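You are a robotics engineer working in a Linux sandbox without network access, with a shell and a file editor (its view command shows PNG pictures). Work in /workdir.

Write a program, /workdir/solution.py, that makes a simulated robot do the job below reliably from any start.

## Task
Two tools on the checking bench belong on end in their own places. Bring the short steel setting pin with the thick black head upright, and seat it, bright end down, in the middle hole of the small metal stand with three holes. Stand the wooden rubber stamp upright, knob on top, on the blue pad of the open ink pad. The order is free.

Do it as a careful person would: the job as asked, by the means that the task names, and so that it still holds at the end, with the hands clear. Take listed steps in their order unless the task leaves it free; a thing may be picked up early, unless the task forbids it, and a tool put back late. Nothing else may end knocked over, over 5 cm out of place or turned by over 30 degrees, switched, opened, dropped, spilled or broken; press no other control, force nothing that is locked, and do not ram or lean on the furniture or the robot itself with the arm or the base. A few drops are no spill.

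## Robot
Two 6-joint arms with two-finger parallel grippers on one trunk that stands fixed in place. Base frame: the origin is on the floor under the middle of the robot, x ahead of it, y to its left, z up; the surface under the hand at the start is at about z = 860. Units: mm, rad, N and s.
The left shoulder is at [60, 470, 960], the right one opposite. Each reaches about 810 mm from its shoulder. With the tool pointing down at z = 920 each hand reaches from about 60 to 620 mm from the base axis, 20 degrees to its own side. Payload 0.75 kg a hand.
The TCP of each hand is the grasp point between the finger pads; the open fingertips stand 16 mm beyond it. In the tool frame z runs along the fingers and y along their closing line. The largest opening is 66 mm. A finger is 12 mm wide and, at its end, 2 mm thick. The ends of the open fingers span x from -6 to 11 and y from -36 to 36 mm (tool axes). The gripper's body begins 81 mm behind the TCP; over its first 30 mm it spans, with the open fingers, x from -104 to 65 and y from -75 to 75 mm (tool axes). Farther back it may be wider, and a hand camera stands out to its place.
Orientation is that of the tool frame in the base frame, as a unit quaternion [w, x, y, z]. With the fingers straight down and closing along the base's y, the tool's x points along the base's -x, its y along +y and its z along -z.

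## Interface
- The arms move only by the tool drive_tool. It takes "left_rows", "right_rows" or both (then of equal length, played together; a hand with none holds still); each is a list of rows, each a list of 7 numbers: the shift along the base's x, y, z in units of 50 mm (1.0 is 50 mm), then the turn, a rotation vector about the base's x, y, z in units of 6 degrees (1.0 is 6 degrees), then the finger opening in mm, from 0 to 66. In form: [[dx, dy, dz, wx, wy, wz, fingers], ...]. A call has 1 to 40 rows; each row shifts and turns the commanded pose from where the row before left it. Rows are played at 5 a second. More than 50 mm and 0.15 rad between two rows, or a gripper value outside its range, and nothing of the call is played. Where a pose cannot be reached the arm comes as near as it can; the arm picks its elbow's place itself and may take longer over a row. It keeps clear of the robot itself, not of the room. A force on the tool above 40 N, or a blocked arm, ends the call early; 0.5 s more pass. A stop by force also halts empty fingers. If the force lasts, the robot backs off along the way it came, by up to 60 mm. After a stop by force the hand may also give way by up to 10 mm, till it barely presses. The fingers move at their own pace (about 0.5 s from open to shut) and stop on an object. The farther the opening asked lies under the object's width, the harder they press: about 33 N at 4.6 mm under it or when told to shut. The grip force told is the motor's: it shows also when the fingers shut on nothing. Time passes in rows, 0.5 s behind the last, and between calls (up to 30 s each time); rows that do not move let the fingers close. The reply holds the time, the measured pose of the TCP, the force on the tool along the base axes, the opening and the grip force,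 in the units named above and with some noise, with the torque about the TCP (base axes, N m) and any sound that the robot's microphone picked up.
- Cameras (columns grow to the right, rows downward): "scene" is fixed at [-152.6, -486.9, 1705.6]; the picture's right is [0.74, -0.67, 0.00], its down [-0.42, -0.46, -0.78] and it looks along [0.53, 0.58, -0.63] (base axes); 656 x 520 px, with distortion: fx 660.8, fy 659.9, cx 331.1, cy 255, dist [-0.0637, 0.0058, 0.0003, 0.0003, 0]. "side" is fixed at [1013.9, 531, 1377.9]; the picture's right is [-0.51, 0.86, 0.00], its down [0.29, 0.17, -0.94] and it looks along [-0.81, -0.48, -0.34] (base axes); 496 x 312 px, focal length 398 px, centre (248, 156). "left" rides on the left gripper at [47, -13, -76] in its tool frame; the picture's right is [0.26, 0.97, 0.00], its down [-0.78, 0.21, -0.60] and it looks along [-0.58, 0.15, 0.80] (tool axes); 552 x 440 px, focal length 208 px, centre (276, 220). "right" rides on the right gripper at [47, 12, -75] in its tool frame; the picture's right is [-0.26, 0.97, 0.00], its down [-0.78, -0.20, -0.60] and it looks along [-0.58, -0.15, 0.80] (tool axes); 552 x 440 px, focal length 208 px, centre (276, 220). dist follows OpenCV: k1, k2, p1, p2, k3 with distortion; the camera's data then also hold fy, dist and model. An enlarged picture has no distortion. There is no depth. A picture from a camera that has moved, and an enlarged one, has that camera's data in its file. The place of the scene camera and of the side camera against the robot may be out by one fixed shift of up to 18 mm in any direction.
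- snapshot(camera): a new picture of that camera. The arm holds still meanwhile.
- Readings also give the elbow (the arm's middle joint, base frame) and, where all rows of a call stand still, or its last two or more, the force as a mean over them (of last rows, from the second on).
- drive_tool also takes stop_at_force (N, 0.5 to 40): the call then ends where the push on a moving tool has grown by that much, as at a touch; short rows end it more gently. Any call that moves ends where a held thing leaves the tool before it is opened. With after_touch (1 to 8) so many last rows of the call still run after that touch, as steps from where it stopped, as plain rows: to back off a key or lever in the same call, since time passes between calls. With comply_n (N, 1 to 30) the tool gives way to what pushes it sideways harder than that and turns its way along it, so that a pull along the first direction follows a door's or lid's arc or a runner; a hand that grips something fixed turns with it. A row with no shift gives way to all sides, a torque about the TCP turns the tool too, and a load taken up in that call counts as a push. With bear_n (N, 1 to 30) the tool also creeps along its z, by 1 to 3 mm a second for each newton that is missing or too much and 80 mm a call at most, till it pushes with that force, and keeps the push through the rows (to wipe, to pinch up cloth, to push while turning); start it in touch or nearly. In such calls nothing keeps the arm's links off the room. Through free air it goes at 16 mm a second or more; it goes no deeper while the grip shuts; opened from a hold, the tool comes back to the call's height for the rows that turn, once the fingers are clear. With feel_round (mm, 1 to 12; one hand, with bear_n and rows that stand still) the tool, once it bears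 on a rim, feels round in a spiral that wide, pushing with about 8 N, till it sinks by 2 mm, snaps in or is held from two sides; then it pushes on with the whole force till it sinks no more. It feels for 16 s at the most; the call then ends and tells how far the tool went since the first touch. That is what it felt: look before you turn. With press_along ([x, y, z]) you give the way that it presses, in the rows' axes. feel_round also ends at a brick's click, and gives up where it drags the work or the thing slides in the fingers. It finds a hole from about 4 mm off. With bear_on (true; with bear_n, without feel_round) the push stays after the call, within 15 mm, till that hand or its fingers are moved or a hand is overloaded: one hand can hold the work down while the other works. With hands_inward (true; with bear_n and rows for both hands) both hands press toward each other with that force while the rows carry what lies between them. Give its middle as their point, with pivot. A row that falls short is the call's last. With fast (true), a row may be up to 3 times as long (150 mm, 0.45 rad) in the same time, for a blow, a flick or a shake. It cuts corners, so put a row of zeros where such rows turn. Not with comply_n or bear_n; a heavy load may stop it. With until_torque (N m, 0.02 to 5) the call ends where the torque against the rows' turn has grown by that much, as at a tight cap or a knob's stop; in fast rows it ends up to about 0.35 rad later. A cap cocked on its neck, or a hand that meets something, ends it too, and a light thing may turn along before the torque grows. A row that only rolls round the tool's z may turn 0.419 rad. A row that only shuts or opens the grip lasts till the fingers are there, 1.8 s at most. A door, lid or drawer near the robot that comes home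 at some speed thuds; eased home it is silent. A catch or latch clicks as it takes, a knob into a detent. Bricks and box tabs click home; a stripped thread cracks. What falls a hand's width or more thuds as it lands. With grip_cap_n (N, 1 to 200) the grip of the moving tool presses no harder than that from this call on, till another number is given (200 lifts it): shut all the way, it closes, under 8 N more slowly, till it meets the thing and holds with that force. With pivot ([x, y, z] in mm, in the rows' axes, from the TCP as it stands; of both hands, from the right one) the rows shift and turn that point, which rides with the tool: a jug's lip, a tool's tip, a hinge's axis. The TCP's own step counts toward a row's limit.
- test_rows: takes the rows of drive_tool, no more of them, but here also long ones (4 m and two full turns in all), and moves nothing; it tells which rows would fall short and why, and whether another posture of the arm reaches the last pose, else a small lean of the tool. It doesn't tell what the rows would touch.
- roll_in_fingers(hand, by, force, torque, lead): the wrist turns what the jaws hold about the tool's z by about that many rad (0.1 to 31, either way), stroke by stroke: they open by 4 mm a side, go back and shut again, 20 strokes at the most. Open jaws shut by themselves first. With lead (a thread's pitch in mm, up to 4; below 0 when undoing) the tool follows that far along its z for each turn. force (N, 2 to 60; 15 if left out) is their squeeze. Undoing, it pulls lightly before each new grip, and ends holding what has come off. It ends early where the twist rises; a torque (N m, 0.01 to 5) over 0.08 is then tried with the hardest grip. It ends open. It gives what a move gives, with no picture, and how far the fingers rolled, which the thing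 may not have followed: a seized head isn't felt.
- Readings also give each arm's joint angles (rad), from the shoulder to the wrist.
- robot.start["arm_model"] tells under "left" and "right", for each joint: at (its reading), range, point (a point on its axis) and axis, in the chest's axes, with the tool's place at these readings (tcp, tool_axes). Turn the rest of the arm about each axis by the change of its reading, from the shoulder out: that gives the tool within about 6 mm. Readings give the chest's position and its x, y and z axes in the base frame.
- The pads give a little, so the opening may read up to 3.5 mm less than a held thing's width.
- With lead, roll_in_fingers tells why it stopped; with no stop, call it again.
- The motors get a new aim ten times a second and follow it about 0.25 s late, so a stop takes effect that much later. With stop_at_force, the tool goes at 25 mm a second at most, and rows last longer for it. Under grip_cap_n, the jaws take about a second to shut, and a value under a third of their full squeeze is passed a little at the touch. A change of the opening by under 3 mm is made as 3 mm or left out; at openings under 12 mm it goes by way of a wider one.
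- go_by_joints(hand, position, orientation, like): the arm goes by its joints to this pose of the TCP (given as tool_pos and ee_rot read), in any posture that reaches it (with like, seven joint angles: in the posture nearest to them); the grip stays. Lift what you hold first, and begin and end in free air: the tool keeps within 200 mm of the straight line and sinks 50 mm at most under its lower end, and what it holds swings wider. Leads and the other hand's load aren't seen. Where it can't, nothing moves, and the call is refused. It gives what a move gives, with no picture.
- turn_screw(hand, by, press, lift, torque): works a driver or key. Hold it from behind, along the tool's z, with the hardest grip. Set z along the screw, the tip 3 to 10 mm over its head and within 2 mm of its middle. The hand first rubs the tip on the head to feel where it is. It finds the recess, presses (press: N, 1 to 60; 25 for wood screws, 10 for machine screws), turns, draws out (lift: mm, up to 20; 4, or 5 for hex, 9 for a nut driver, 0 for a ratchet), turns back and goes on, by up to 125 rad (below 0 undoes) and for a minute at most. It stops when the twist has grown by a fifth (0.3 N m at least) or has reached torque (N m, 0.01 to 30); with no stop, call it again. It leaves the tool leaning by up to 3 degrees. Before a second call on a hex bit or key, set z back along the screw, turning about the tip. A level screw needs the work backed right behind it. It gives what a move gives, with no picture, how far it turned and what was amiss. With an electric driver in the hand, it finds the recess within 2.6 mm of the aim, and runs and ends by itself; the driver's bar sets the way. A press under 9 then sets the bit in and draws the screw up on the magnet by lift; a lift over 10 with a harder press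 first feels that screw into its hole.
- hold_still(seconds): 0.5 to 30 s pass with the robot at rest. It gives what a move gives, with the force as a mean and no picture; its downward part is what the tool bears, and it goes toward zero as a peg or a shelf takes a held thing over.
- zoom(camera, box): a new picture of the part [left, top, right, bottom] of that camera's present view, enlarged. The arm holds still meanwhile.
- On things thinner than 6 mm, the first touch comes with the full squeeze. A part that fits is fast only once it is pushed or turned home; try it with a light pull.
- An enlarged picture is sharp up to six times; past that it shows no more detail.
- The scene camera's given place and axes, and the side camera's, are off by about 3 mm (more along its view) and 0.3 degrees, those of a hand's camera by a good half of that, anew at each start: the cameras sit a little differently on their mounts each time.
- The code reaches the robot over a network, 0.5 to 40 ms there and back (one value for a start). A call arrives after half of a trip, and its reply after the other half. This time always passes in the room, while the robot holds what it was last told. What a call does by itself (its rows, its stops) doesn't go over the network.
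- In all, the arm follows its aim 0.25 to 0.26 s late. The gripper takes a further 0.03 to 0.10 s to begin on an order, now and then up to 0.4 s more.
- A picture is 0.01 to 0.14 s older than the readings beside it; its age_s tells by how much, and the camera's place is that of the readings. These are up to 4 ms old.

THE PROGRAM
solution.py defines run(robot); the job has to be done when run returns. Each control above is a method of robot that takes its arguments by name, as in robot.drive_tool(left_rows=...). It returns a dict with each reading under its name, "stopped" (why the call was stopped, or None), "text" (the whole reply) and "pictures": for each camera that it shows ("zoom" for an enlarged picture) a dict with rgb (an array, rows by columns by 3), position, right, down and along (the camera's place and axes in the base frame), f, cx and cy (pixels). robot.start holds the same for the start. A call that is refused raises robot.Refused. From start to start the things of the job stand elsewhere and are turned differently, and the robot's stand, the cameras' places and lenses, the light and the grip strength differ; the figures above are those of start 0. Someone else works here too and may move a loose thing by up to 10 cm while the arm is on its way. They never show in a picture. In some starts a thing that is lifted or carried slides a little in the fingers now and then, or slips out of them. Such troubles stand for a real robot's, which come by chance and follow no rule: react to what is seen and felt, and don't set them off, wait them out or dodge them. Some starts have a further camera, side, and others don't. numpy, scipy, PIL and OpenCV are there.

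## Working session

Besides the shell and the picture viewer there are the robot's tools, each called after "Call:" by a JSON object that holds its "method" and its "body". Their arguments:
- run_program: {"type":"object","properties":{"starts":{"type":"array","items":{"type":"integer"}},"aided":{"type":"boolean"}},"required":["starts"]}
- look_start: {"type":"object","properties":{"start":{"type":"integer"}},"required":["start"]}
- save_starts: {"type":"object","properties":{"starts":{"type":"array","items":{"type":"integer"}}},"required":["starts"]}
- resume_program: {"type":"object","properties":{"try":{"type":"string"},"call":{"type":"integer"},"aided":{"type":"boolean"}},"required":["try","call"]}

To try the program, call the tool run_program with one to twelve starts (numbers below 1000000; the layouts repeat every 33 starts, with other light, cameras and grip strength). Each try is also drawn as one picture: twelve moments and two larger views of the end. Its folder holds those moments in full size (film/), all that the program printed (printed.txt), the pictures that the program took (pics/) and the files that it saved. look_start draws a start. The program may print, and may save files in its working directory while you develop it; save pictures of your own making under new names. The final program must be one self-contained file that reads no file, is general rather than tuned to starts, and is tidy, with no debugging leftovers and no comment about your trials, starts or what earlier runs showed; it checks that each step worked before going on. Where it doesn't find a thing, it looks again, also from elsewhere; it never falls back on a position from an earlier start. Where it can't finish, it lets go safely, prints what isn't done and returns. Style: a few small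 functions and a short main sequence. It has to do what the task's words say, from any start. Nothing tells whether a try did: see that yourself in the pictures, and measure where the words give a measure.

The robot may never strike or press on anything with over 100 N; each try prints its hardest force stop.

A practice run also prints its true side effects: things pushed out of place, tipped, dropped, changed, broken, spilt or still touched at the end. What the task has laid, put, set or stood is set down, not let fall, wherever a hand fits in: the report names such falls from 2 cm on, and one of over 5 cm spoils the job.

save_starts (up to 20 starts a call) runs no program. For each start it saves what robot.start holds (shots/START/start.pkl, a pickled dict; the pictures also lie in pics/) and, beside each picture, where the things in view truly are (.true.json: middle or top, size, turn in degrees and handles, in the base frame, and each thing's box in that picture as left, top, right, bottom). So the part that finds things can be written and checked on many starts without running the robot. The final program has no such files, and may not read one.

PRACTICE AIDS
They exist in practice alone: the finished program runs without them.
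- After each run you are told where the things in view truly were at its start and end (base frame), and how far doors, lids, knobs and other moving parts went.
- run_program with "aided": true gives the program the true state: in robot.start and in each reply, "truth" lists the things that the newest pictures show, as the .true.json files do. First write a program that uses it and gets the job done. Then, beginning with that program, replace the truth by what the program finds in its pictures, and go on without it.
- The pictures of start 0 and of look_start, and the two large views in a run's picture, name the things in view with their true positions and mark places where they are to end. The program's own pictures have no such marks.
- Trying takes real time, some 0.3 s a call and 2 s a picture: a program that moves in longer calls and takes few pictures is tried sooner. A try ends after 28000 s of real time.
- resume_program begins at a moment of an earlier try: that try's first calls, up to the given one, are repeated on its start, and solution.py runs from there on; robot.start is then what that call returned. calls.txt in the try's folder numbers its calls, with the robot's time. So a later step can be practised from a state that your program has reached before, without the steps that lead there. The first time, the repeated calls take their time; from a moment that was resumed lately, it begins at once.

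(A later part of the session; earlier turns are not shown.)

Call:
{"method": "run_program", "body": {"starts": [160,161,162,164,165,167,168,169,171,173,174,175]}}

```text
start 160: the program ran to its end; ended at 165 s after 127 calls; force stops 0; side effects: none; picture: runs/043_start160/film.png
truly, at the start (base frame, mm): setting pin middle [484.0, -69.0, 871.0], turned -89.0 degrees; middle pin stand hole top [430.0, -220.0, 872.0], turned -90.0 degrees; rubber stamp middle [492.0, 70.0, 897.0], turned -90.0 degrees; ink pad top [316.0, 289.0, 874.0], turned -143.0 degrees; ink pad middle [338.0, 260.0, 868.0], turned -143.0 degrees; left battery catch middle [650.0, -558.0, 1077.0], turned to 0.0 degrees (shut 0.0, open 50.0); battery pack middle [650.0, -590.0, 1096.0], turned -90.0 degrees; right battery catch middle [650.0, -622.0, 1077.0], turned to 0.0 degrees (shut 0.0, open 50.0); pin stand middle [430.0, -220.0, 879.0], turned -90.0 degrees; scanner switch middle [614.0, -582.0, 905.0], slid to 0.0 (shut 0.0, open 16.0); scanner tool head middle [649.0, -592.0, 965.0], turned -90.0 degrees; left bench drawer middle [398.0, 397.0, 741.0], slid to 0.0 (shut 0.0, open 360.0)
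truly, at the end (base frame, mm): setting pin middle [432.0, -221.0, 912.0], turned 80.0 degrees; middle pin stand hole top [431.0, -220.0, 872.0], turned -90.0 degrees; rubber stamp middle [317.0, 288.0, 913.0], turned 37.0 degrees; ink pad top [316.0, 289.0, 874.0], turned -143.0 degrees; ink pad middle [338.0, 260.0, 868.0], turned -143.0 degrees; left battery catch middle [650.0, -558.0, 1077.0], turned to 0.0 degrees (shut 0.0, open 50.0); battery pack middle [650.0, -590.0, 1096.0], turned -90.0 degrees; right battery catch middle [650.0, -622.0, 1077.0], turned to 0.0 degrees (shut 0.0, open 50.0); pin stand middle [431.0, -220.0, 879.0], turned -90.0 degrees; scanner switch middle [614.0, -582.0, 905.0], slid to 0.0 (shut 0.0, open 16.0); left bench drawer middle [398.0, 397.0, 741.0], slid to 0.0 (shut 0.0, open 360.0); scanner tool head middle [649.0, -592.0, 965.0], turned -90.0 degrees
truly, parts that move: left battery catch turns from 0 (shut) to 50 (open) degrees: 0 at the start, 0 to 0 on the way, 0 at the end; right battery catch turns from 0 (shut) to 50 (open) degrees: 0 at the start, 0 to 0 on the way, 0 at the end; scanner switch slides from 0 (shut) to 16 (open) mm: 0 at the start, 0 to 0 on the way, 0 at the end; left bench drawer slides from 0 (shut) to 360 (open) mm: 0 at the start, 0 to 0 on the way, 0 at the end

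start 161: the program ran to its end; ended at 339 s after 253 calls; force stops 0; side effects: none; picture: runs/043_start161/film.png
truly, at the start (base frame, mm): setting pin middle [534.0, -69.0, 871.0], turned -89.0 degrees; middle pin stand hole top [480.0, -220.0, 872.0], turned -90.0 degrees; rubber stamp middle [542.0, 70.0, 897.0], turned -90.0 degrees; ink pad top [366.0, 170.0, 874.0], turned 178.0 degrees; left battery catch middle [700.0, -558.0, 1077.0], turned to 0.0 degrees (shut 0.0, open 50.0); pin stand middle [480.0, -220.0, 879.0], turned -90.0 degrees; battery pack middle [700.0, -590.0, 1096.0], turned -90.0 degrees; right battery catch middle [700.0, -622.0, 1077.0], turned to 0.0 degrees (shut 0.0, open 50.0); ink pad middle [365.0, 134.0, 868.0], turned 178.0 degrees; left bench drawer middle [448.0, 397.0, 741.0], slid to 0.0 (shut 0.0, open 360.0)
truly, at the end (base frame, mm): setting pin middle [480.0, -219.0, 912.0], turned 100.0 degrees; middle pin stand hole top [480.0, -220.0, 872.0], turned -90.0 degrees; rubber stamp middle [368.0, 169.0, 913.0], turned -2.0 degrees; ink pad top [367.0, 170.0, 874.0], turned 178.0 degrees; left battery catch middle [700.0, -558.0, 1077.0], turned to 0.0 degrees (shut 0.0, open 50.0); battery pack middle [700.0, -590.0, 1096.0], turned -90.0 degrees; pin stand middle [480.0, -220.0, 879.0], turned -90.0 degrees; ink pad middle [365.0, 134.0, 868.0], turned 178.0 degrees; right battery catch middle [700.0, -622.0, 1077.0], turned to 0.0 degrees (shut 0.0, open 50.0); left bench drawer middle [448.0, 397.0, 741.0], slid to 0.0 (shut 0.0, open 360.0)
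truly, parts that move: left battery catch turns from 0 (shut) to 50 (open) degrees: 0 at the start, 0 to 0 on the way, 0 at the end; right battery catch turns from 0 (shut) to 50 (open) degrees: 0 at the start, 0 to 0 on the way, 0 at the end; left bench drawer slides from 0 (shut) to 360 (open) mm: 0 at the start, 0 to 0 on the way, 0 at the end; middle bench drawer slides from 0 (shut) to 360 (open) mm: 0 at the start, 0 to 0 on the way, 0 at the end; scanner switch slides from 0 (shut) to 16 (open) mm: 0 at the start, 0 to 0 on the way, 0 at the end
the right arm stopped short: stopped in row 6 (right hand): the held thing left the tool; the commanded pose is now the measured one
the right arm stopped short: stopped in row 6 (right hand): the held thing left the tool; the commanded pose is now the measured one
the right arm stopped short: stopped in row 1 (right hand): the held thing left the tool; the commanded pose is now the measured one
the rubber stamp is no longer where it was

start 162: the program ran to its end; ended at 242 s after 159 calls; force stops 0; side effects: none; picture: runs/043_start162/film.png
truly, at the start (base frame, mm): setting pin middle [484.0, -69.0, 871.0], turned -89.0 degrees; middle pin stand hole top [430.0, -220.0, 872.0], turned -90.0 degrees; rubber stamp middle [485.0, 77.0, 895.0], turned -72.0 degrees; ink pad top [522.0, 168.0, 874.0], turned -167.0 degrees; left battery catch middle [650.0, -558.0, 1077.0], turned to 0.0 degrees (shut 0.0, open 50.0); battery pack middle [650.0, -590.0, 1096.0], turned -90.0 degrees; right battery catch middle [650.0, -622.0, 1077.0], turned to 0.0 degrees (shut 0.0, open 50.0); pin stand middle [430.0, -220.0, 879.0], turned -90.0 degrees; scanner switch middle [614.0, -582.0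, 905.0], slid to 0.0 (shut 0.0, open 16.0); scanner tool head middle [649.0, -592.0, 965.0], turned -90.0 degrees; left bench drawer middle [398.0, 397.0, 741.0], slid to 0.0 (shut 0.0, open 360.0)
truly, at the end (base frame, mm): setting pin middle [432.0, -219.0, 912.0], turned 79.0 degrees; middle pin stand hole top [431.0, -219.0, 872.0], turned -90.0 degrees; rubber stamp middle [492.0, 168.0, 913.0], turned 103.0 degrees; ink pad top [522.0, 171.0, 874.0], turned -168.0 degrees; left battery catch middle [650.0, -558.0, 1077.0], turned to 0.0 degrees (shut 0.0, open 50.0); battery pack middle [650.0, -590.0, 1096.0], turned -90.0 degrees; right battery catch middle [650.0, -622.0, 1077.0], turned to 0.0 degrees (shut 0.0, open 50.0); pin stand middle [431.0, -219.0, 879.0], turned -90.0 degrees; scanner switch middle [614.0, -582.0, 905.0], slid to 0.0 (shut 0.0, open 16.0); left bench drawer middle [398.0, 397.0, 741.0], slid to 0.0 (shut 0.0, open 360.0); scanner tool head middle [649.0, -592.0, 965.0], turned -90.0 degrees
truly, parts that move: left battery catch turns from 0 (shut) to 50 (open) degrees: 0 at the start, 0 to 0 on the way, 0 at the end; right battery catch turns from 0 (shut) to 50 (open) degrees: 0 at the start, 0 to 0 on the way, 0 at the end; scanner switch slides from 0 (shut) to 16 (open) mm: 0 at the start, 0 to 0 on the way, 0 at the end; left bench drawer slides from 0 (shut) to 360 (open) mm: 0 at the start, 0 to 0 on the way, 0 at the end; middle bench drawer slides from 0 (shut) to 360 (open) mm: 0 at the start, 0 to 0 on the way, 0 at the end
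the rubber stamp is no longer where it was

start 164: the program ran to its end; ended at 159 s after 116 calls; force stops 0; side effects: none; picture: runs/043_start164/film.png
truly, at the start (base frame, mm): setting pin middle [484.0, -119.0, 871.0], turned -89.0 degrees; middle pin stand hole top [430.0, -270.0, 872.0], turned -90.0 degrees; rubber stamp middle [492.0, 20.0, 897.0], turned -90.0 degrees; ink pad top [331.0, 297.0, 874.0], turned -68.0 degrees; ink pad middle [365.0, 311.0, 868.0], turned -68.0 degrees; pin stand middle [430.0, -270.0, 879.0], turned -90.0 degrees; left bench drawer middle [398.0, 347.0, 741.0], slid to 0.0 (shut 0.0, open 360.0)
truly, at the end (base frame, mm): setting pin middle [431.0, -272.0, 912.0], turned 65.0 degrees; middle pin stand hole top [430.0, -270.0, 872.0], turned -90.0 degrees; rubber stamp middle [332.0, 297.0, 913.0], turned -68.0 degrees; ink pad top [332.0, 297.0, 874.0], turned -68.0 degrees; ink pad middle [365.0, 311.0, 868.0], turned -68.0 degrees; pin stand middle [430.0, -270.0, 879.0], turned -90.0 degrees; left battery catch middle [650.0, -609.0, 1077.0], turned to 0.0 degrees (shut 0.0, open 50.0); battery pack middle [650.0, -640.0, 1096.0], turned -90.0 degrees; right battery catch middle [650.0, -672.0, 1077.0], turned to 0.0 degrees (shut 0.0, open 50.0); left bench drawer middle [398.0, 347.0, 741.0], slid to 0.0 (shut 0.0, open 360.0); scanner tool head middle [649.0, -642.0, 965.0], turned -90.0 degrees
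truly, parts that move: left bench drawer slides from 0 (shut) to 360 (open) mm: 0 at the start, 0 to 0 on the way, 0 at the end; middle bench drawer slides from 0 (shut) to 360 (open) mm: 0 at the start, 0 to 0 on the way, 0 at the end; scanner switch slides from 0 (shut) to 16 (open) mm: 0 at the start, 0 to 0 on the way, 0 at the end; left battery catch turns from 0 (shut) to 50 (open) degrees: 0 at the start, 0 to 0 on the way, 0 at the end; right battery catch turns from 0 (shut) to 50 (open) degrees: 0 at the start, 0 to 0 on the way, 0 at the end

start 165: the program ran to its end; ended at 163 s after 120 calls; force stops 0; side effects: none; picture: runs/043_start165/film.png
truly, at the start (base frame, mm): setting pin middle [484.0, -69.0, 871.0], turned -89.0 degrees; middle pin stand hole top [430.0, -220.0, 872.0], turned -90.0 degrees; rubber stamp middle [492.0, 70.0, 897.0], turned -90.0 degrees; ink pad top [382.0, 286.0, 874.0], turned 51.0 degrees; ink pad middle [354.0, 309.0, 868.0], turned 51.0 degrees; left battery catch middle [650.0, -558.0, 1077.0], turned to 0.0 degrees (shut 0.0, open 50.0); battery pack middle [650.0, -590.0, 1096.0], turned -90.0 degrees; right battery catch middle [650.0, -622.0, 1077.0], turned to 0.0 degrees (shut 0.0, open 50.0); pin stand middle [430.0, -220.0, 879.0], turned -90.0 degrees; scanner tool head middle [649.0, -592.0, 965.0], turned -90.0 degrees; left bench drawer middle [398.0, 397.0, 741.0], slid to 0.0 (shut 0.0, open 360.0)
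truly, at the end (base frame, mm): setting pin middle [431.0, -220.0, 912.0], turned 65.0 degrees; middle pin stand hole top [430.0, -220.0, 872.0], turned -90.0 degrees; rubber stamp middle [382.0, 286.0, 913.0], turned -129.0 degrees; ink pad top [382.0, 286.0, 874.0], turned 51.0 degrees; ink pad middle [354.0, 309.0, 868.0], turned 51.0 degrees; left battery catch middle [650.0, -558.0, 1077.0], turned to 0.0 degrees (shut 0.0, open 50.0); battery pack middle [650.0, -590.0, 1096.0], turned -90.0 degrees; right battery catch middle [650.0, -622.0, 1077.0], turned to 0.0 degrees (shut 0.0, open 50.0); pin stand middle [430.0, -220.0, 879.0], turned -90.0 degrees; scanner tool head middle [649.0, -592.0, 965.0], turned -90.0 degrees
truly, parts that move: left battery catch turns from 0 (shut) to 50 (open) degrees: 0 at the start, 0 to 0 on the way, 0 at the end; right battery catch turns from 0 (shut) to 50 (open) degrees: 0 at the start, 0 to 0 on the way, 0 at the end; left bench drawer slides from 0 (shut) to 360 (open) mm: 0 at the start, 0 to 0 on the way, 0 at the end; scanner switch slides from 0 (shut) to 16 (open) mm: 0 at the start, 0 to 0 on the way, 0 at the end

start 167: the program ran to its end; ended at 195 s after 156 calls; force stops 0; side effects: none; picture: runs/043_start167/film.png
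truly, at the start (base frame, mm): setting pin middle [484.0, -69.0, 871.0], turned -89.0 degrees; middle pin stand hole top [430.0, -220.0, 872.0], turned -90.0 degrees; rubber stamp middle [492.0, 70.0, 897.0], turned -90.0 degrees; ink pad top [434.0, 301.0, 874.0], turned -18.0 degrees; ink pad middle [445.0, 335.0, 868.0], turned -18.0 degrees; left battery catch middle [650.0, -558.0, 1077.0], turned to 0.0 degrees (shut 0.0, open 50.0); battery pack middle [650.0, -590.0, 1096.0], turned -90.0 degrees; right battery catch middle [650.0, -622.0, 1077.0], turned to 0.0 degrees (shut 0.0, open 50.0); pin stand middle [430.0, -220.0, 879.0], turned -90.0 degrees; scanner tool head middle [649.0, -592.0, 965.0], turned -90.0 degrees; left bench drawer middle [398.0, 397.0, 741.0], slid to 0.0 (shut 0.0, open 360.0)
truly, at the end (base frame, mm): setting pin middle [431.0, -220.0, 912.0], turned 64.0 degrees; middle pin stand hole top [430.0, -220.0, 872.0], turned -90.0 degrees; rubber stamp middle [435.0, 299.0, 913.0], turned -18.0 degrees; ink pad top [434.0, 300.0, 874.0], turned -18.0 degrees; ink pad middle [445.0, 335.0, 868.0], turned -18.0 degrees; left battery catch middle [650.0, -558.0, 1077.0], turned to 0.0 degrees (shut 0.0, open 50.0); battery pack middle [650.0, -590.0, 1096.0], turned -90.0 degrees; right battery catch middle [650.0, -622.0, 1077.0], turned to 0.0 degrees (shut 0.0, open 50.0); pin stand middle [430.0, -220.0, 879.0], turned -90.0 degrees; scanner tool head middle [649.0, -592.0, 965.0], turned -90.0 degrees
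truly, parts that move: left battery catch turns from 0 (shut) to 50 (open) degrees: 0 at the start, 0 to 0 on the way, 0 at the end; right battery catch turns from 0 (shut) to 50 (open) degrees: 0 at the start, 0 to 0 on the way, 0 at the end; left bench drawer slides from 0 (shut) to 360 (open) mm: 0 at the start, 0 to 0 on the way, 0 at the end; scanner switch slides from 0 (shut) to 16 (open) mm: 0 at the start, 0 to 0 on the way, 0 at the end

start 168: the program ran to its end; ended at 189 s after 129 calls; force stops 0; side effects: none; picture: runs/043_start168/film.png
truly, at the start (base frame, mm): setting pin middle [534.0, -69.0, 871.0], turned -89.0 degrees; middle pin stand hole top [480.0, -220.0, 872.0], turned -90.0 degrees; rubber stamp middle [542.0, 70.0, 897.0], turned -90.0 degrees; ink pad top [376.0, 195.0, 874.0], turned -2.0 degrees; ink pad middle [377.0, 231.0, 868.0], turned -2.0 degrees; left battery catch middle [700.0, -558.0, 1077.0], turned to 0.0 degrees (shut 0.0, open 50.0); pin stand middle [480.0, -220.0, 879.0], turned -90.0 degrees; battery pack middle [700.0, -590.0, 1096.0], turned -90.0 degrees; right battery catch middle [700.0, -622.0, 1077.0], turned to 0.0 degrees (shut 0.0, open 50.0); left bench drawer middle [448.0, 397.0, 741.0], slid to 0.0 (shut 0.0, open 360.0)
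truly, at the end (base frame, mm): setting pin middle [484.0, -219.0, 912.0], turned 67.0 degrees; middle pin stand hole top [483.0, -219.0, 872.0], turned -90.0 degrees; rubber stamp middle [378.0, 188.0, 913.0], turned -2.0 degrees; ink pad top [376.0, 195.0, 874.0], turned -2.0 degrees; ink pad middle [377.0, 231.0, 868.0], turned -2.0 degrees; pin stand middle [483.0, -219.0, 879.0], turned -90.0 degrees; left battery catch middle [700.0, -558.0, 1077.0], turned to 0.0 degrees (shut 0.0, open 50.0); battery pack middle [700.0, -590.0, 1096.0], turned -90.0 degrees; right battery catch middle [700.0, -622.0, 1077.0], turned to 0.0 degrees (shut 0.0, open 50.0); left bench drawer middle [448.0, 397.0, 741.0], slid to 0.0 (shut 0.0, open 360.0)
truly, parts that move: left battery catch turns from 0 (shut) to 50 (open) degrees: 0 at the start, 0 to 0 on the way, 0 at the end; right battery catch turns from 0 (shut) to 50 (open) degrees: 0 at the start, 0 to 0 on the way, 0 at the end; left bench drawer slides from 0 (shut) to 360 (open) mm: 0 at the start, 0 to 0 on the way, 0 at the end; middle bench drawer slides from 0 (shut) to 360 (open) mm: 0 at the start, 0 to 0 on the way, 0 at the end; scanner switch slides from 0 (shut) to 16 (open) mm: 0 at the start, 0 to 0 on the way, 0 at the end

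start 169: the program ran to its end; ended at 183 s after 127 calls; force stops 0; side effects: none; picture: runs/043_start169/film.png
truly, at the start (base frame, mm): setting pin middle [534.0, -69.0, 871.0], turned -89.0 degrees; middle pin stand hole top [480.0, -220.0, 872.0], turned -90.0 degrees; rubber stamp middle [542.0, 70.0, 897.0], turned -90.0 degrees; ink pad top [311.0, 172.0, 874.0], turned -99.0 degrees; left battery catch middle [700.0, -558.0, 1077.0], turned to 0.0 degrees (shut 0.0, open 50.0); pin stand middle [480.0, -220.0, 879.0], turned -90.0 degrees; ink pad middle [347.0, 166.0, 868.0], turned -99.0 degrees; battery pack middle [700.0, -590.0, 1096.0], turned -90.0 degrees; right battery catch middle [700.0, -622.0, 1077.0], turned to 0.0 degrees (shut 0.0, open 50.0); left bench drawer middle [448.0, 397.0, 741.0], slid to 0.0 (shut 0.0, open 360.0)
truly, at the end (base frame, mm): setting pin middle [483.0, -220.0, 912.0], turned 68.0 degrees; middle pin stand hole top [482.0, -220.0, 872.0], turned -90.0 degrees; rubber stamp middle [308.0, 168.0, 913.0], turned 80.0 degrees; ink pad top [311.0, 172.0, 874.0], turned -99.0 degrees; ink pad middle [347.0, 166.0, 868.0], turned -99.0 degrees; pin stand middle [482.0, -220.0, 879.0], turned -90.0 degrees; left battery catch middle [700.0, -558.0, 1077.0], turned to 0.0 degrees (shut 0.0, open 50.0); battery pack middle [700.0, -590.0, 1096.0], turned -90.0 degrees; right battery catch middle [700.0, -622.0, 1077.0], turned to 0.0 degrees (shut 0.0, open 50.0); left bench drawer middle [448.0, 397.0, 741.0], slid to 0.0 (shut 0.0, open 360.0)
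truly, parts that move: left battery catch turns from 0 (shut) to 50 (open) degrees: 0 at the start, 0 to 0 on the way, 0 at the end; right battery catch turns from 0 (shut) to 50 (open) degrees: 0 at the start, 0 to 0 on the way, 0 at the end; left bench drawer slides from 0 (shut) to 360 (open) mm: 0 at the start, 0 to 0 on the way, 0 at the end; middle bench drawer slides from 0 (shut) to 360 (open) mm: 0 at the start, 0 to 0 on the way, 0 at the end; scanner switch slides from 0 (shut) to 16 (open) mm: 0 at the start, 0 to 0 on the way, 0 at the end

start 171: the program ran to its end; ended at 155 s after 112 calls; force stops 0; side effects: none; picture: runs/043_start171/film.png
truly, at the start (base frame, mm): setting pin middle [484.0, -69.0, 871.0], turned -89.0 degrees; middle pin stand hole top [430.0, -220.0, 872.0], turned -90.0 degrees; rubber stamp middle [492.0, 70.0, 897.0], turned -90.0 degrees; ink pad top [292.0, 294.0, 874.0], turned -67.0 degrees; ink pad middle [325.0, 308.0, 868.0], turned -67.0 degrees; left battery catch middle [650.0, -558.0, 1077.0], turned to 0.0 degrees (shut 0.0, open 50.0); battery pack middle [650.0, -590.0, 1096.0], turned -90.0 degrees; right battery catch middle [650.0, -622.0, 1077.0], turned to 0.0 degrees (shut 0.0, open 50.0); pin stand middle [430.0, -220.0, 879.0], turned -90.0 degrees; scanner switch middle [614.0, -582.0, 905.0], slid to 0.0 (shut 0.0, open 16.0); scanner tool head middle [649.0, -592.0, 965.0], turned -90.0 degrees; left bench drawer middle [398.0, 397.0, 741.0], slid to 0.0 (shut 0.0, open 360.0)
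truly, at the end (base frame, mm): setting pin middle [435.0, -219.0, 912.0], turned 82.0 degrees; middle pin stand hole top [434.0, -219.0, 872.0], turned -90.0 degrees; rubber stamp middle [291.0, 295.0, 913.0], turned -67.0 degrees; ink pad top [292.0, 294.0, 874.0], turned -67.0 degrees; ink pad middle [325.0, 308.0, 868.0], turned -67.0 degrees; left battery catch middle [650.0, -558.0, 1077.0], turned to 0.0 degrees (shut 0.0, open 50.0); battery pack middle [650.0, -590.0, 1096.0], turned -90.0 degrees; right battery catch middle [650.0, -622.0, 1077.0], turned to 0.0 degrees (shut 0.0, open 50.0); pin stand middle [434.0, -219.0, 879.0], turned -90.0 degrees; left bench drawer middle [398.0, 397.0, 741.0], slid to 0.0 (shut 0.0, open 360.0); scanner tool head middle [649.0, -592.0, 965.0], turned -90.0 degrees
truly, parts that move: left battery catch turns from 0 (shut) to 50 (open) degrees: 0 at the start, 0 to 0 on the way, 0 at the end; right battery catch turns from 0 (shut) to 50 (open) degrees: 0 at the start, 0 to 0 on the way, 0 at the end; scanner switch slides from 0 (shut) to 16 (open) mm: 0 at the start, 0 to 0 on the way, 0 at the end; left bench drawer slides from 0 (shut) to 360 (open) mm: 0 at the start, 0 to 0 on the way, 0 at the end; middle bench drawer slides from 0 (shut) to 360 (open) mm: 0 at the start, 0 to 0 on the way, 0 at the end

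start 173: the program ran to its end; ended at 171 s after 123 calls; force stops 0; side effects: none; picture: runs/043_start173/film.png
truly, at the start (base frame, mm): setting pin middle [534.0, -69.0, 871.0], turned -89.0 degrees; middle pin stand hole top [480.0, -220.0, 872.0], turned -90.0 degrees; rubber stamp middle [542.0, 70.0, 897.0], turned -90.0 degrees; ink pad top [467.0, 341.0, 874.0], turned -30.0 degrees; ink pad middle [485.0, 372.0, 868.0], turned -30.0 degrees; left battery catch middle [700.0, -558.0, 1077.0], turned to 0.0 degrees (shut 0.0, open 50.0); battery pack middle [700.0, -590.0, 1096.0], turned -90.0 degrees; pin stand middle [480.0, -220.0, 879.0], turned -90.0 degrees; right battery catch middle [700.0, -622.0, 1077.0], turned to 0.0 degrees (shut 0.0, open 50.0); left bench drawer middle [448.0, 397.0, 741.0], slid to 0.0 (shut 0.0, open 360.0)
truly, at the end (base frame, mm): setting pin middle [480.0, -219.0, 912.0], turned 67.0 degrees; middle pin stand hole top [480.0, -220.0, 872.0], turned -90.0 degrees; rubber stamp middle [466.0, 338.0, 913.0], turned -30.0 degrees; ink pad top [467.0, 341.0, 874.0], turned -30.0 degrees; ink pad middle [485.0, 372.0, 868.0], turned -30.0 degrees; left battery catch middle [700.0, -558.0, 1077.0], turned to 0.0 degrees (shut 0.0, open 50.0); pin stand middle [480.0, -220.0, 879.0], turned -90.0 degrees; battery pack middle [700.0, -590.0, 1096.0], turned -90.0 degrees; right battery catch middle [700.0, -622.0, 1077.0], turned to 0.0 degrees (shut 0.0, open 50.0)
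truly, parts that move: left battery catch turns from 0 (shut) to 50 (open) degrees: 0 at the start, 0 to 0 on the way, 0 at the end; right battery catch turns from 0 (shut) to 50 (open) degrees: 0 at the start, 0 to 0 on the way, 0 at the end; left bench drawer slides from 0 (shut) to 360 (open) mm: 0 at the start, 0 to 0 on the way, 0 at the end; middle bench drawer slides from 0 (shut) to 360 (open) mm: 0 at the start, 0 to 0 on the way, 0 at the end; scanner switch slides from 0 (shut) to 16 (open) mm: 0 at the start, 0 to 0 on the way, 0 at the end

start 174: the program ran to its end; ended at 154 s after 108 calls; force stops 0; side effects: none; picture: runs/043_start174/film.png
truly, at the start (base frame, mm): setting pin middle [534.0, -69.0, 871.0], turned -89.0 degrees; middle pin stand hole top [480.0, -220.0, 872.0], turned -90.0 degrees; rubber stamp middle [524.0, 51.0, 899.0], turned 171.0 degrees; ink pad top [526.0, 133.0, 874.0], turned 75.0 degrees; left battery catch middle [700.0, -558.0, 1077.0], turned to 0.0 degrees (shut 0.0, open 50.0); pin stand middle [480.0, -220.0, 879.0], turned -90.0 degrees; battery pack middle [700.0, -590.0, 1096.0], turned -90.0 degrees; right battery catch middle [700.0, -622.0, 1077.0], turned to 0.0 degrees (shut 0.0, open 50.0); left bench drawer middle [448.0, 397.0, 741.0], slid to 0.0 (shut 0.0, open 360.0)
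truly, at the end (base frame, mm): setting pin middle [482.0, -220.0, 912.0], turned 63.0 degrees; middle pin stand hole top [480.0, -220.0, 872.0], turned -90.0 degrees; rubber stamp middle [520.0, 133.0, 913.0], turned -105.0 degrees; ink pad top [526.0, 133.0, 874.0], turned 75.0 degrees; left battery catch middle [700.0, -558.0, 1077.0], turned to 0.0 degrees (shut 0.0, open 50.0); pin stand middle [480.0, -220.0, 879.0], turned -90.0 degrees; battery pack middle [700.0, -590.0, 1096.0], turned -90.0 degrees; right battery catch middle [700.0, -622.0, 1077.0], turned to 0.0 degrees (shut 0.0, open 50.0)
truly, parts that move: left battery catch turns from 0 (shut) to 50 (open) degrees: 0 at the start, 0 to 0 on the way, 0 at the end; right battery catch turns from 0 (shut) to 50 (open) degrees: 0 at the start, 0 to 0 on the way, 0 at the end; left bench drawer slides from 0 (shut) to 360 (open) mm: 0 at the start, 0 to 0 on the way, 0 at the end; middle bench drawer slides from 0 (shut) to 360 (open) mm: 0 at the start, 0 to 0 on the way, 0 at the end; scanner switch slides from 0 (shut) to 16 (open) mm: 0 at the start, 0 to 0 on the way, 0 at the end

start 175: the program ran to its end; ended at 175 s after 124 calls; force stops 0; side effects: none; picture: runs/043_start175/film.png
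truly, at the start (base frame, mm): setting pin middle [534.0, -69.0, 871.0], turned -89.0 degrees; middle pin stand hole top [480.0, -220.0, 872.0], turned -90.0 degrees; rubber stamp middle [542.0, 70.0, 897.0], turned -90.0 degrees; ink pad top [391.0, 225.0, 874.0], turned 10.0 degrees; ink pad middle [385.0, 261.0, 868.0], turned 10.0 degrees; left battery catch middle [700.0, -558.0, 1077.0], turned to 0.0 degrees (shut 0.0, open 50.0); pin stand middle [480.0, -220.0, 879.0], turned -90.0 degrees; battery pack middle [700.0, -590.0, 1096.0], turned -90.0 degrees; right battery catch middle [700.0, -622.0, 1077.0], turned to 0.0 degrees (shut 0.0, open 50.0); left bench drawer middle [448.0, 397.0, 741.0], slid to 0.0 (shut 0.0, open 360.0)
truly, at the end (base frame, mm): setting pin middle [482.0, -219.0, 912.0], turned 69.0 degrees; middle pin stand hole top [481.0, -219.0, 872.0], turned -90.0 degrees; rubber stamp middle [392.0, 227.0, 913.0], turned -171.0 degrees; ink pad top [391.0, 225.0, 874.0], turned 10.0 degrees; ink pad middle [385.0, 261.0, 868.0], turned 10.0 degrees; left battery catch middle [700.0, -558.0, 1077.0], turned to 0.0 degrees (shut 0.0, open 50.0); pin stand middle [481.0, -219.0, 879.0], turned -90.0 degrees; battery pack middle [700.0, -590.0, 1096.0], turned -90.0 degrees; right battery catch middle [700.0, -622.0, 1077.0], turned to 0.0 degrees (shut 0.0, open 50.0); left bench drawer middle [448.0, 397.0, 741.0], slid to 0.0 (shut 0.0, open 360.0)
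truly, parts that move: left battery catch turns from 0 (shut) to 50 (open) degrees: 0 at the start, 0 to 0 on the way, 0 at the end; right battery catch turns from 0 (shut) to 50 (open) degrees: 0 at the start, 0 to 0 on the way, 0 at the end; left bench drawer slides from 0 (shut) to 360 (open) mm: 0 at the start, 0 to 0 on the way, 0 at the end; middle bench drawer slides from 0 (shut) to 360 (open) mm: 0 at the start, 0 to 0 on the way, 0 at the end; scanner switch slides from 0 (shut) to 16 (open) mm: 0 at the start, 0 to 0 on the way, 0 at the end
```

View /workdir/runs/043_start161/film.png

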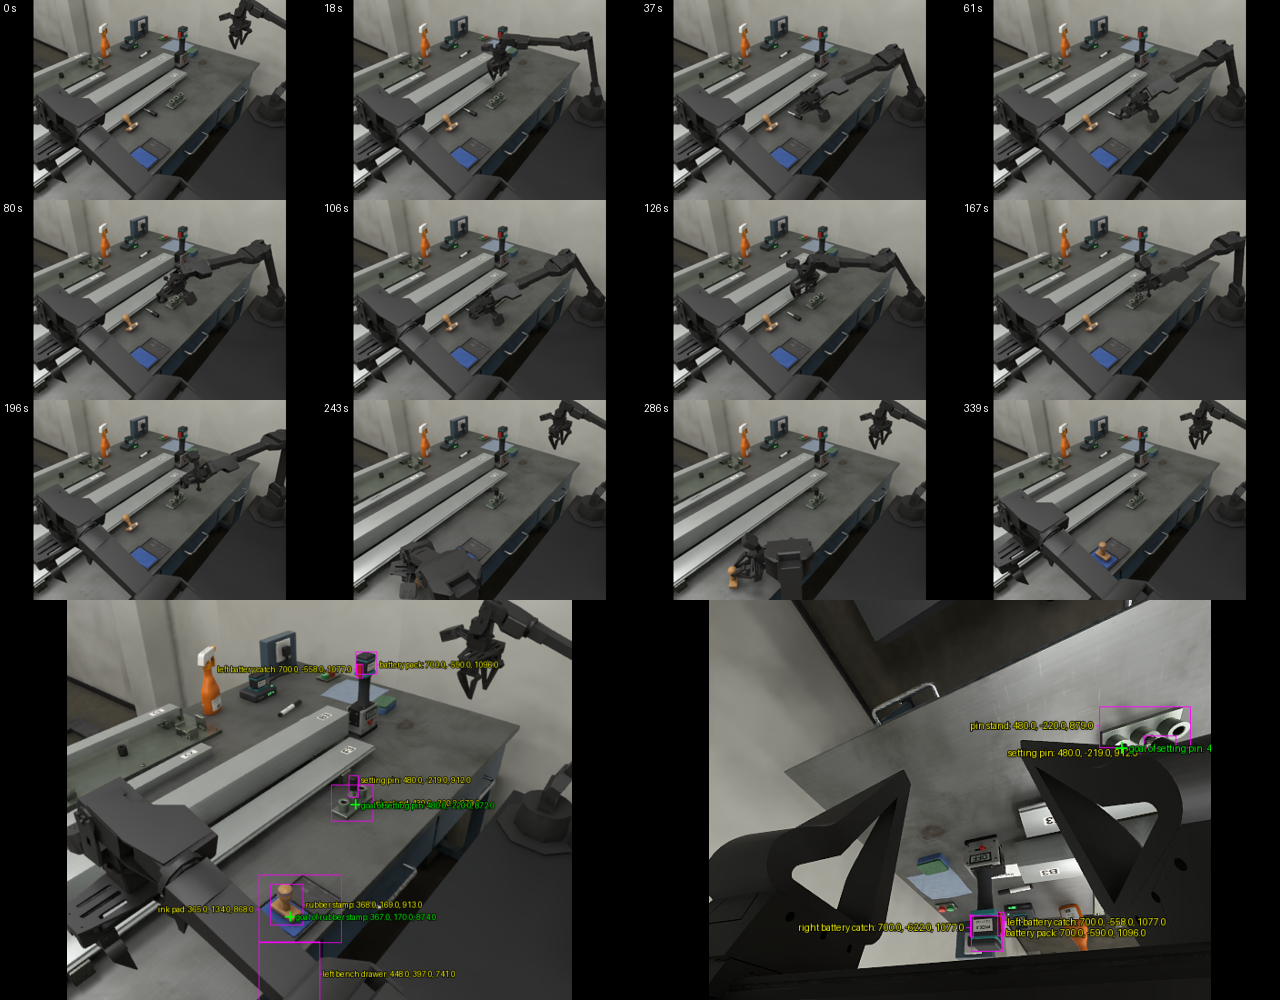

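View /workdir/runs/043_start162/film.png

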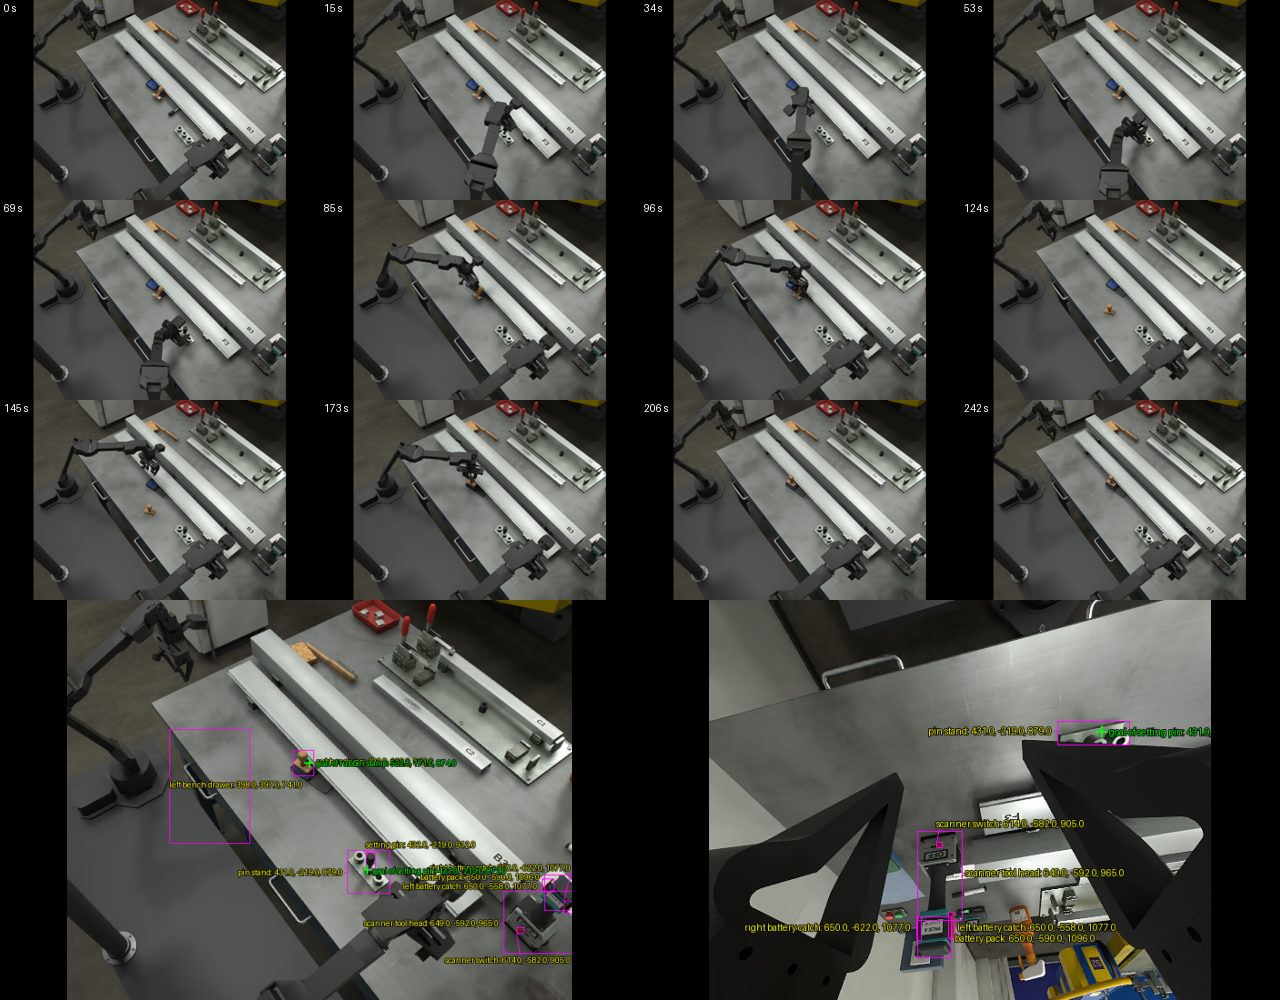

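```bash
cd /workdir && cat mont.py && ls runs/043_start162/pics | grep png | tail -12 && tail -25 runs/043_start162/calls.txt | cut -c1-160; cmp solution.py runs/043_start162/solution.py && echo same
```

```text
from PIL import Image, ImageDraw
import sys,numpy as np
d=f'/workdir/runs/{sys.argv[1]}/pics/'
names=sys.argv[2:]
W=552;H=440;c=3
S=Image.new('RGB',(W*c,H*((len(names)+c-1)//c)))
for i,n in enumerate(names):
    im=Image.open(d+n+'.png').convert('RGB')
    im=Image.fromarray((255*(np.array(im)/255)**.7).astype('uint8'))
    im.thumbnail((W,H)); ImageDraw.Draw(im).text((4,4),n,fill=(255,255,0))
    S.paste(im,((i%c)*W,(i//c)*H))
S.save('/workdir/v/m.jpg',quality=88)
171_zoom.png
174_left.png
175_zoom.png
176_zoom.png
177_zoom.png
178_zoom.png
179_zoom.png
182_zoom.png
185_left.png
186_zoom.png
187_zoom.png
188_zoom.png
135 199.9 s zoom
136 205.5 s drive_tool
137 205.6 s zoom
138 206.1 s zoom
139 211.9 s drive_tool
140 211.9 s snapshot
141 212.0 s zoom
142 212.8 s zoom
143 213.6 s zoom
144 216.6 s drive_tool
145 216.7 s snapshot
146 216.8 s zoom
147 217.2 s zoom
148 217.8 s zoom
149 218.3 s zoom
150 218.8 s zoom
151 220.8 s drive_tool
152 227.4 s drive_tool
153 227.4 s zoom
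154 234.6 s drive_tool
155 234.7 s snapshot
156 234.8 s zoom
157 235.6 s zoom
158 236.5 s zoom
159 241.7 s drive_tool
same
```

```bash
cd /workdir && ls runs/043_start162/pics | grep png | tail -24 | tr '\n' ' '; python3 mont.py 043_start162 171_zoom 175_zoom 179_zoom 182_zoom 186_zoom 188_zoom
```

```text
134_zoom.png 143_zoom.png 145_zoom.png 148_zoom.png 150_zoom.png 158_zoom.png 162_zoom.png 165_zoom.png 166_zoom.png 168_left.png 169_zoom.png 170_zoom.png 171_zoom.png 174_left.png 175_zoom.png 176_zoom.png 177_zoom.png 178_zoom.png 179_zoom.png 182_zoom.png 185_left.png 186_zoom.png 187_zoom.png 188_zoom.png 
```

View /workdir/v/m.jpg

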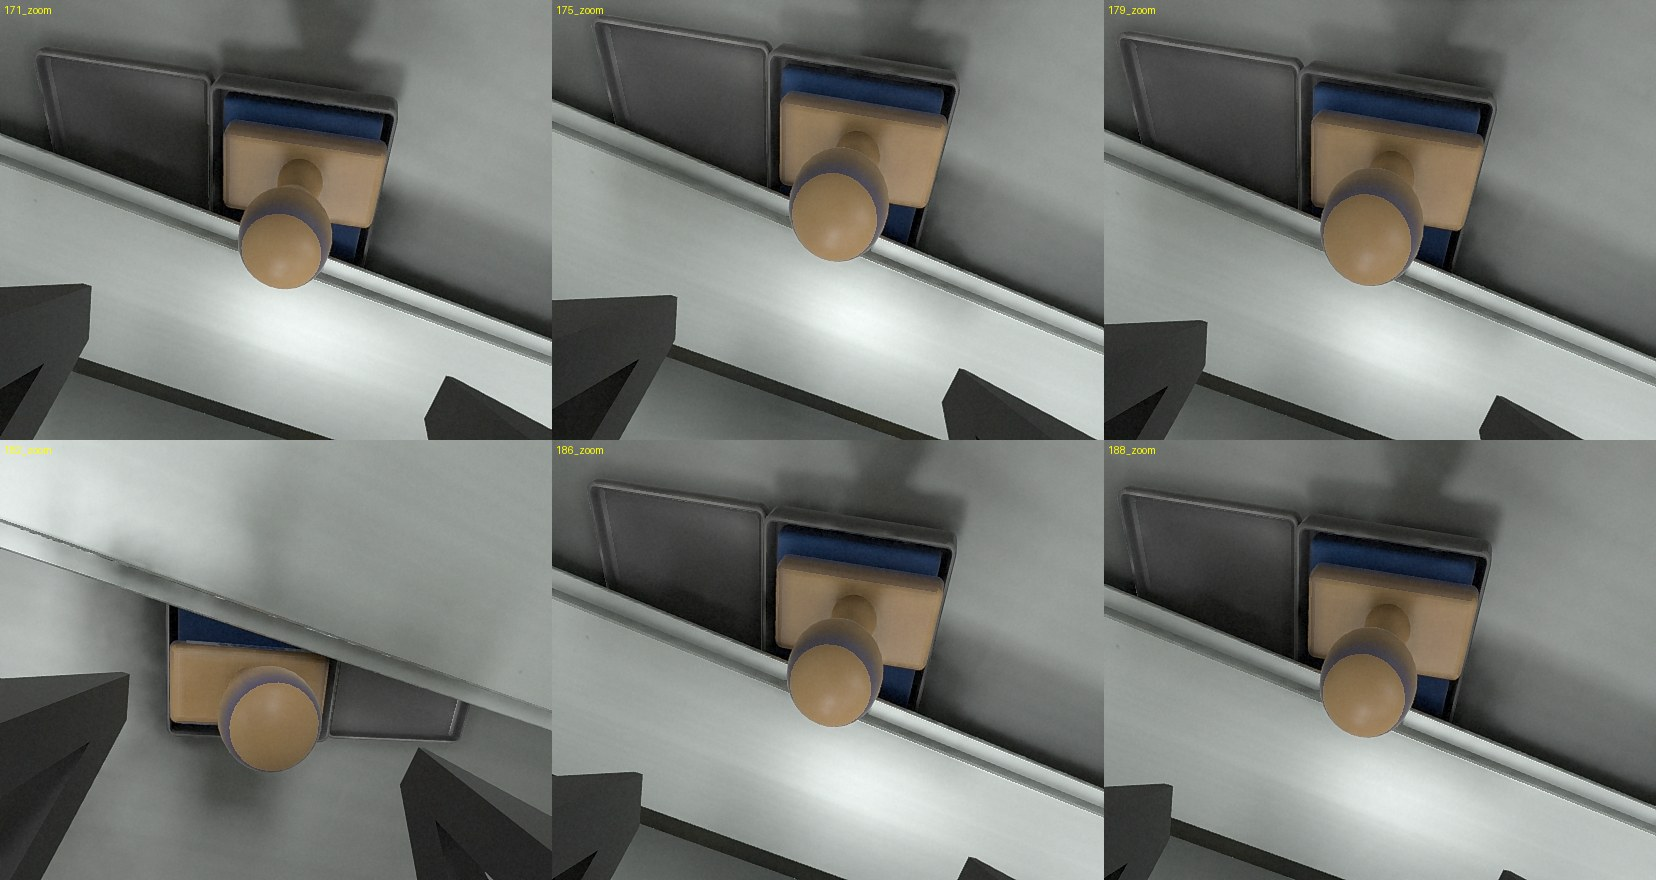

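```bash
cd /workdir && grep -v "zoom$\|snapshot$\|drive_tool$" runs/043_start161/calls.txt | cut -c1-200 | head; awk '$4=="snapshot"{printf "%s@%s ", $1,$2}' runs/043_start161/calls.txt; echo; ls runs/043_start161/pics | grep -v zoom | grep png | tr '\n' ' '; echo; for d in runs/040_* runs/041_* runs/043_*; do cmp -s solution.py $d/solution.py || echo differs $d; done; grep -l "not done" runs/04[013]_*/printed.txt; grep -c . runs/04[013]_*/printed.txt | grep -v ":0"; grep -n "^import\|^from\|print(" solution.py; python3 -m pyflakes solution.py 2>&1 | head -3
```

```text
1@0.1 15@11.7 19@15.6 41@49.3 44@52.3 66@87.0 70@90.5 93@125.9 97@129.1 151@207.3 155@211.6 162@219.0 189@256.6 216@298.5 219@302.1 
000_left.png 000_right.png 000_scene.png 000_side.png 001_scene.png 017_right.png 021_right.png 049_right.png 052_right.png 080_right.png 084_right.png 113_right.png 117_right.png 179_left.png 183_left.png 191_left.png 221_left.png 250_left.png 254_left.png 
runs/041_start151/printed.txt:2
runs/041_start159/printed.txt:1
runs/043_start161/printed.txt:4
runs/043_start162/printed.txt:1
6:from itertools import product
8:import cv2
9:import numpy as np
10:from numpy.lib.stride_tricks import sliding_window_view
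11:from numpy.linalg import inv, norm
12:from scipy.spatial import ConvexHull
13:from scipy.spatial.transform import Rotation
1037:        print(trouble)
1066:            print(f'not done: the {thing.name} is not in its place')
python3.13: No module named pyflakes
```

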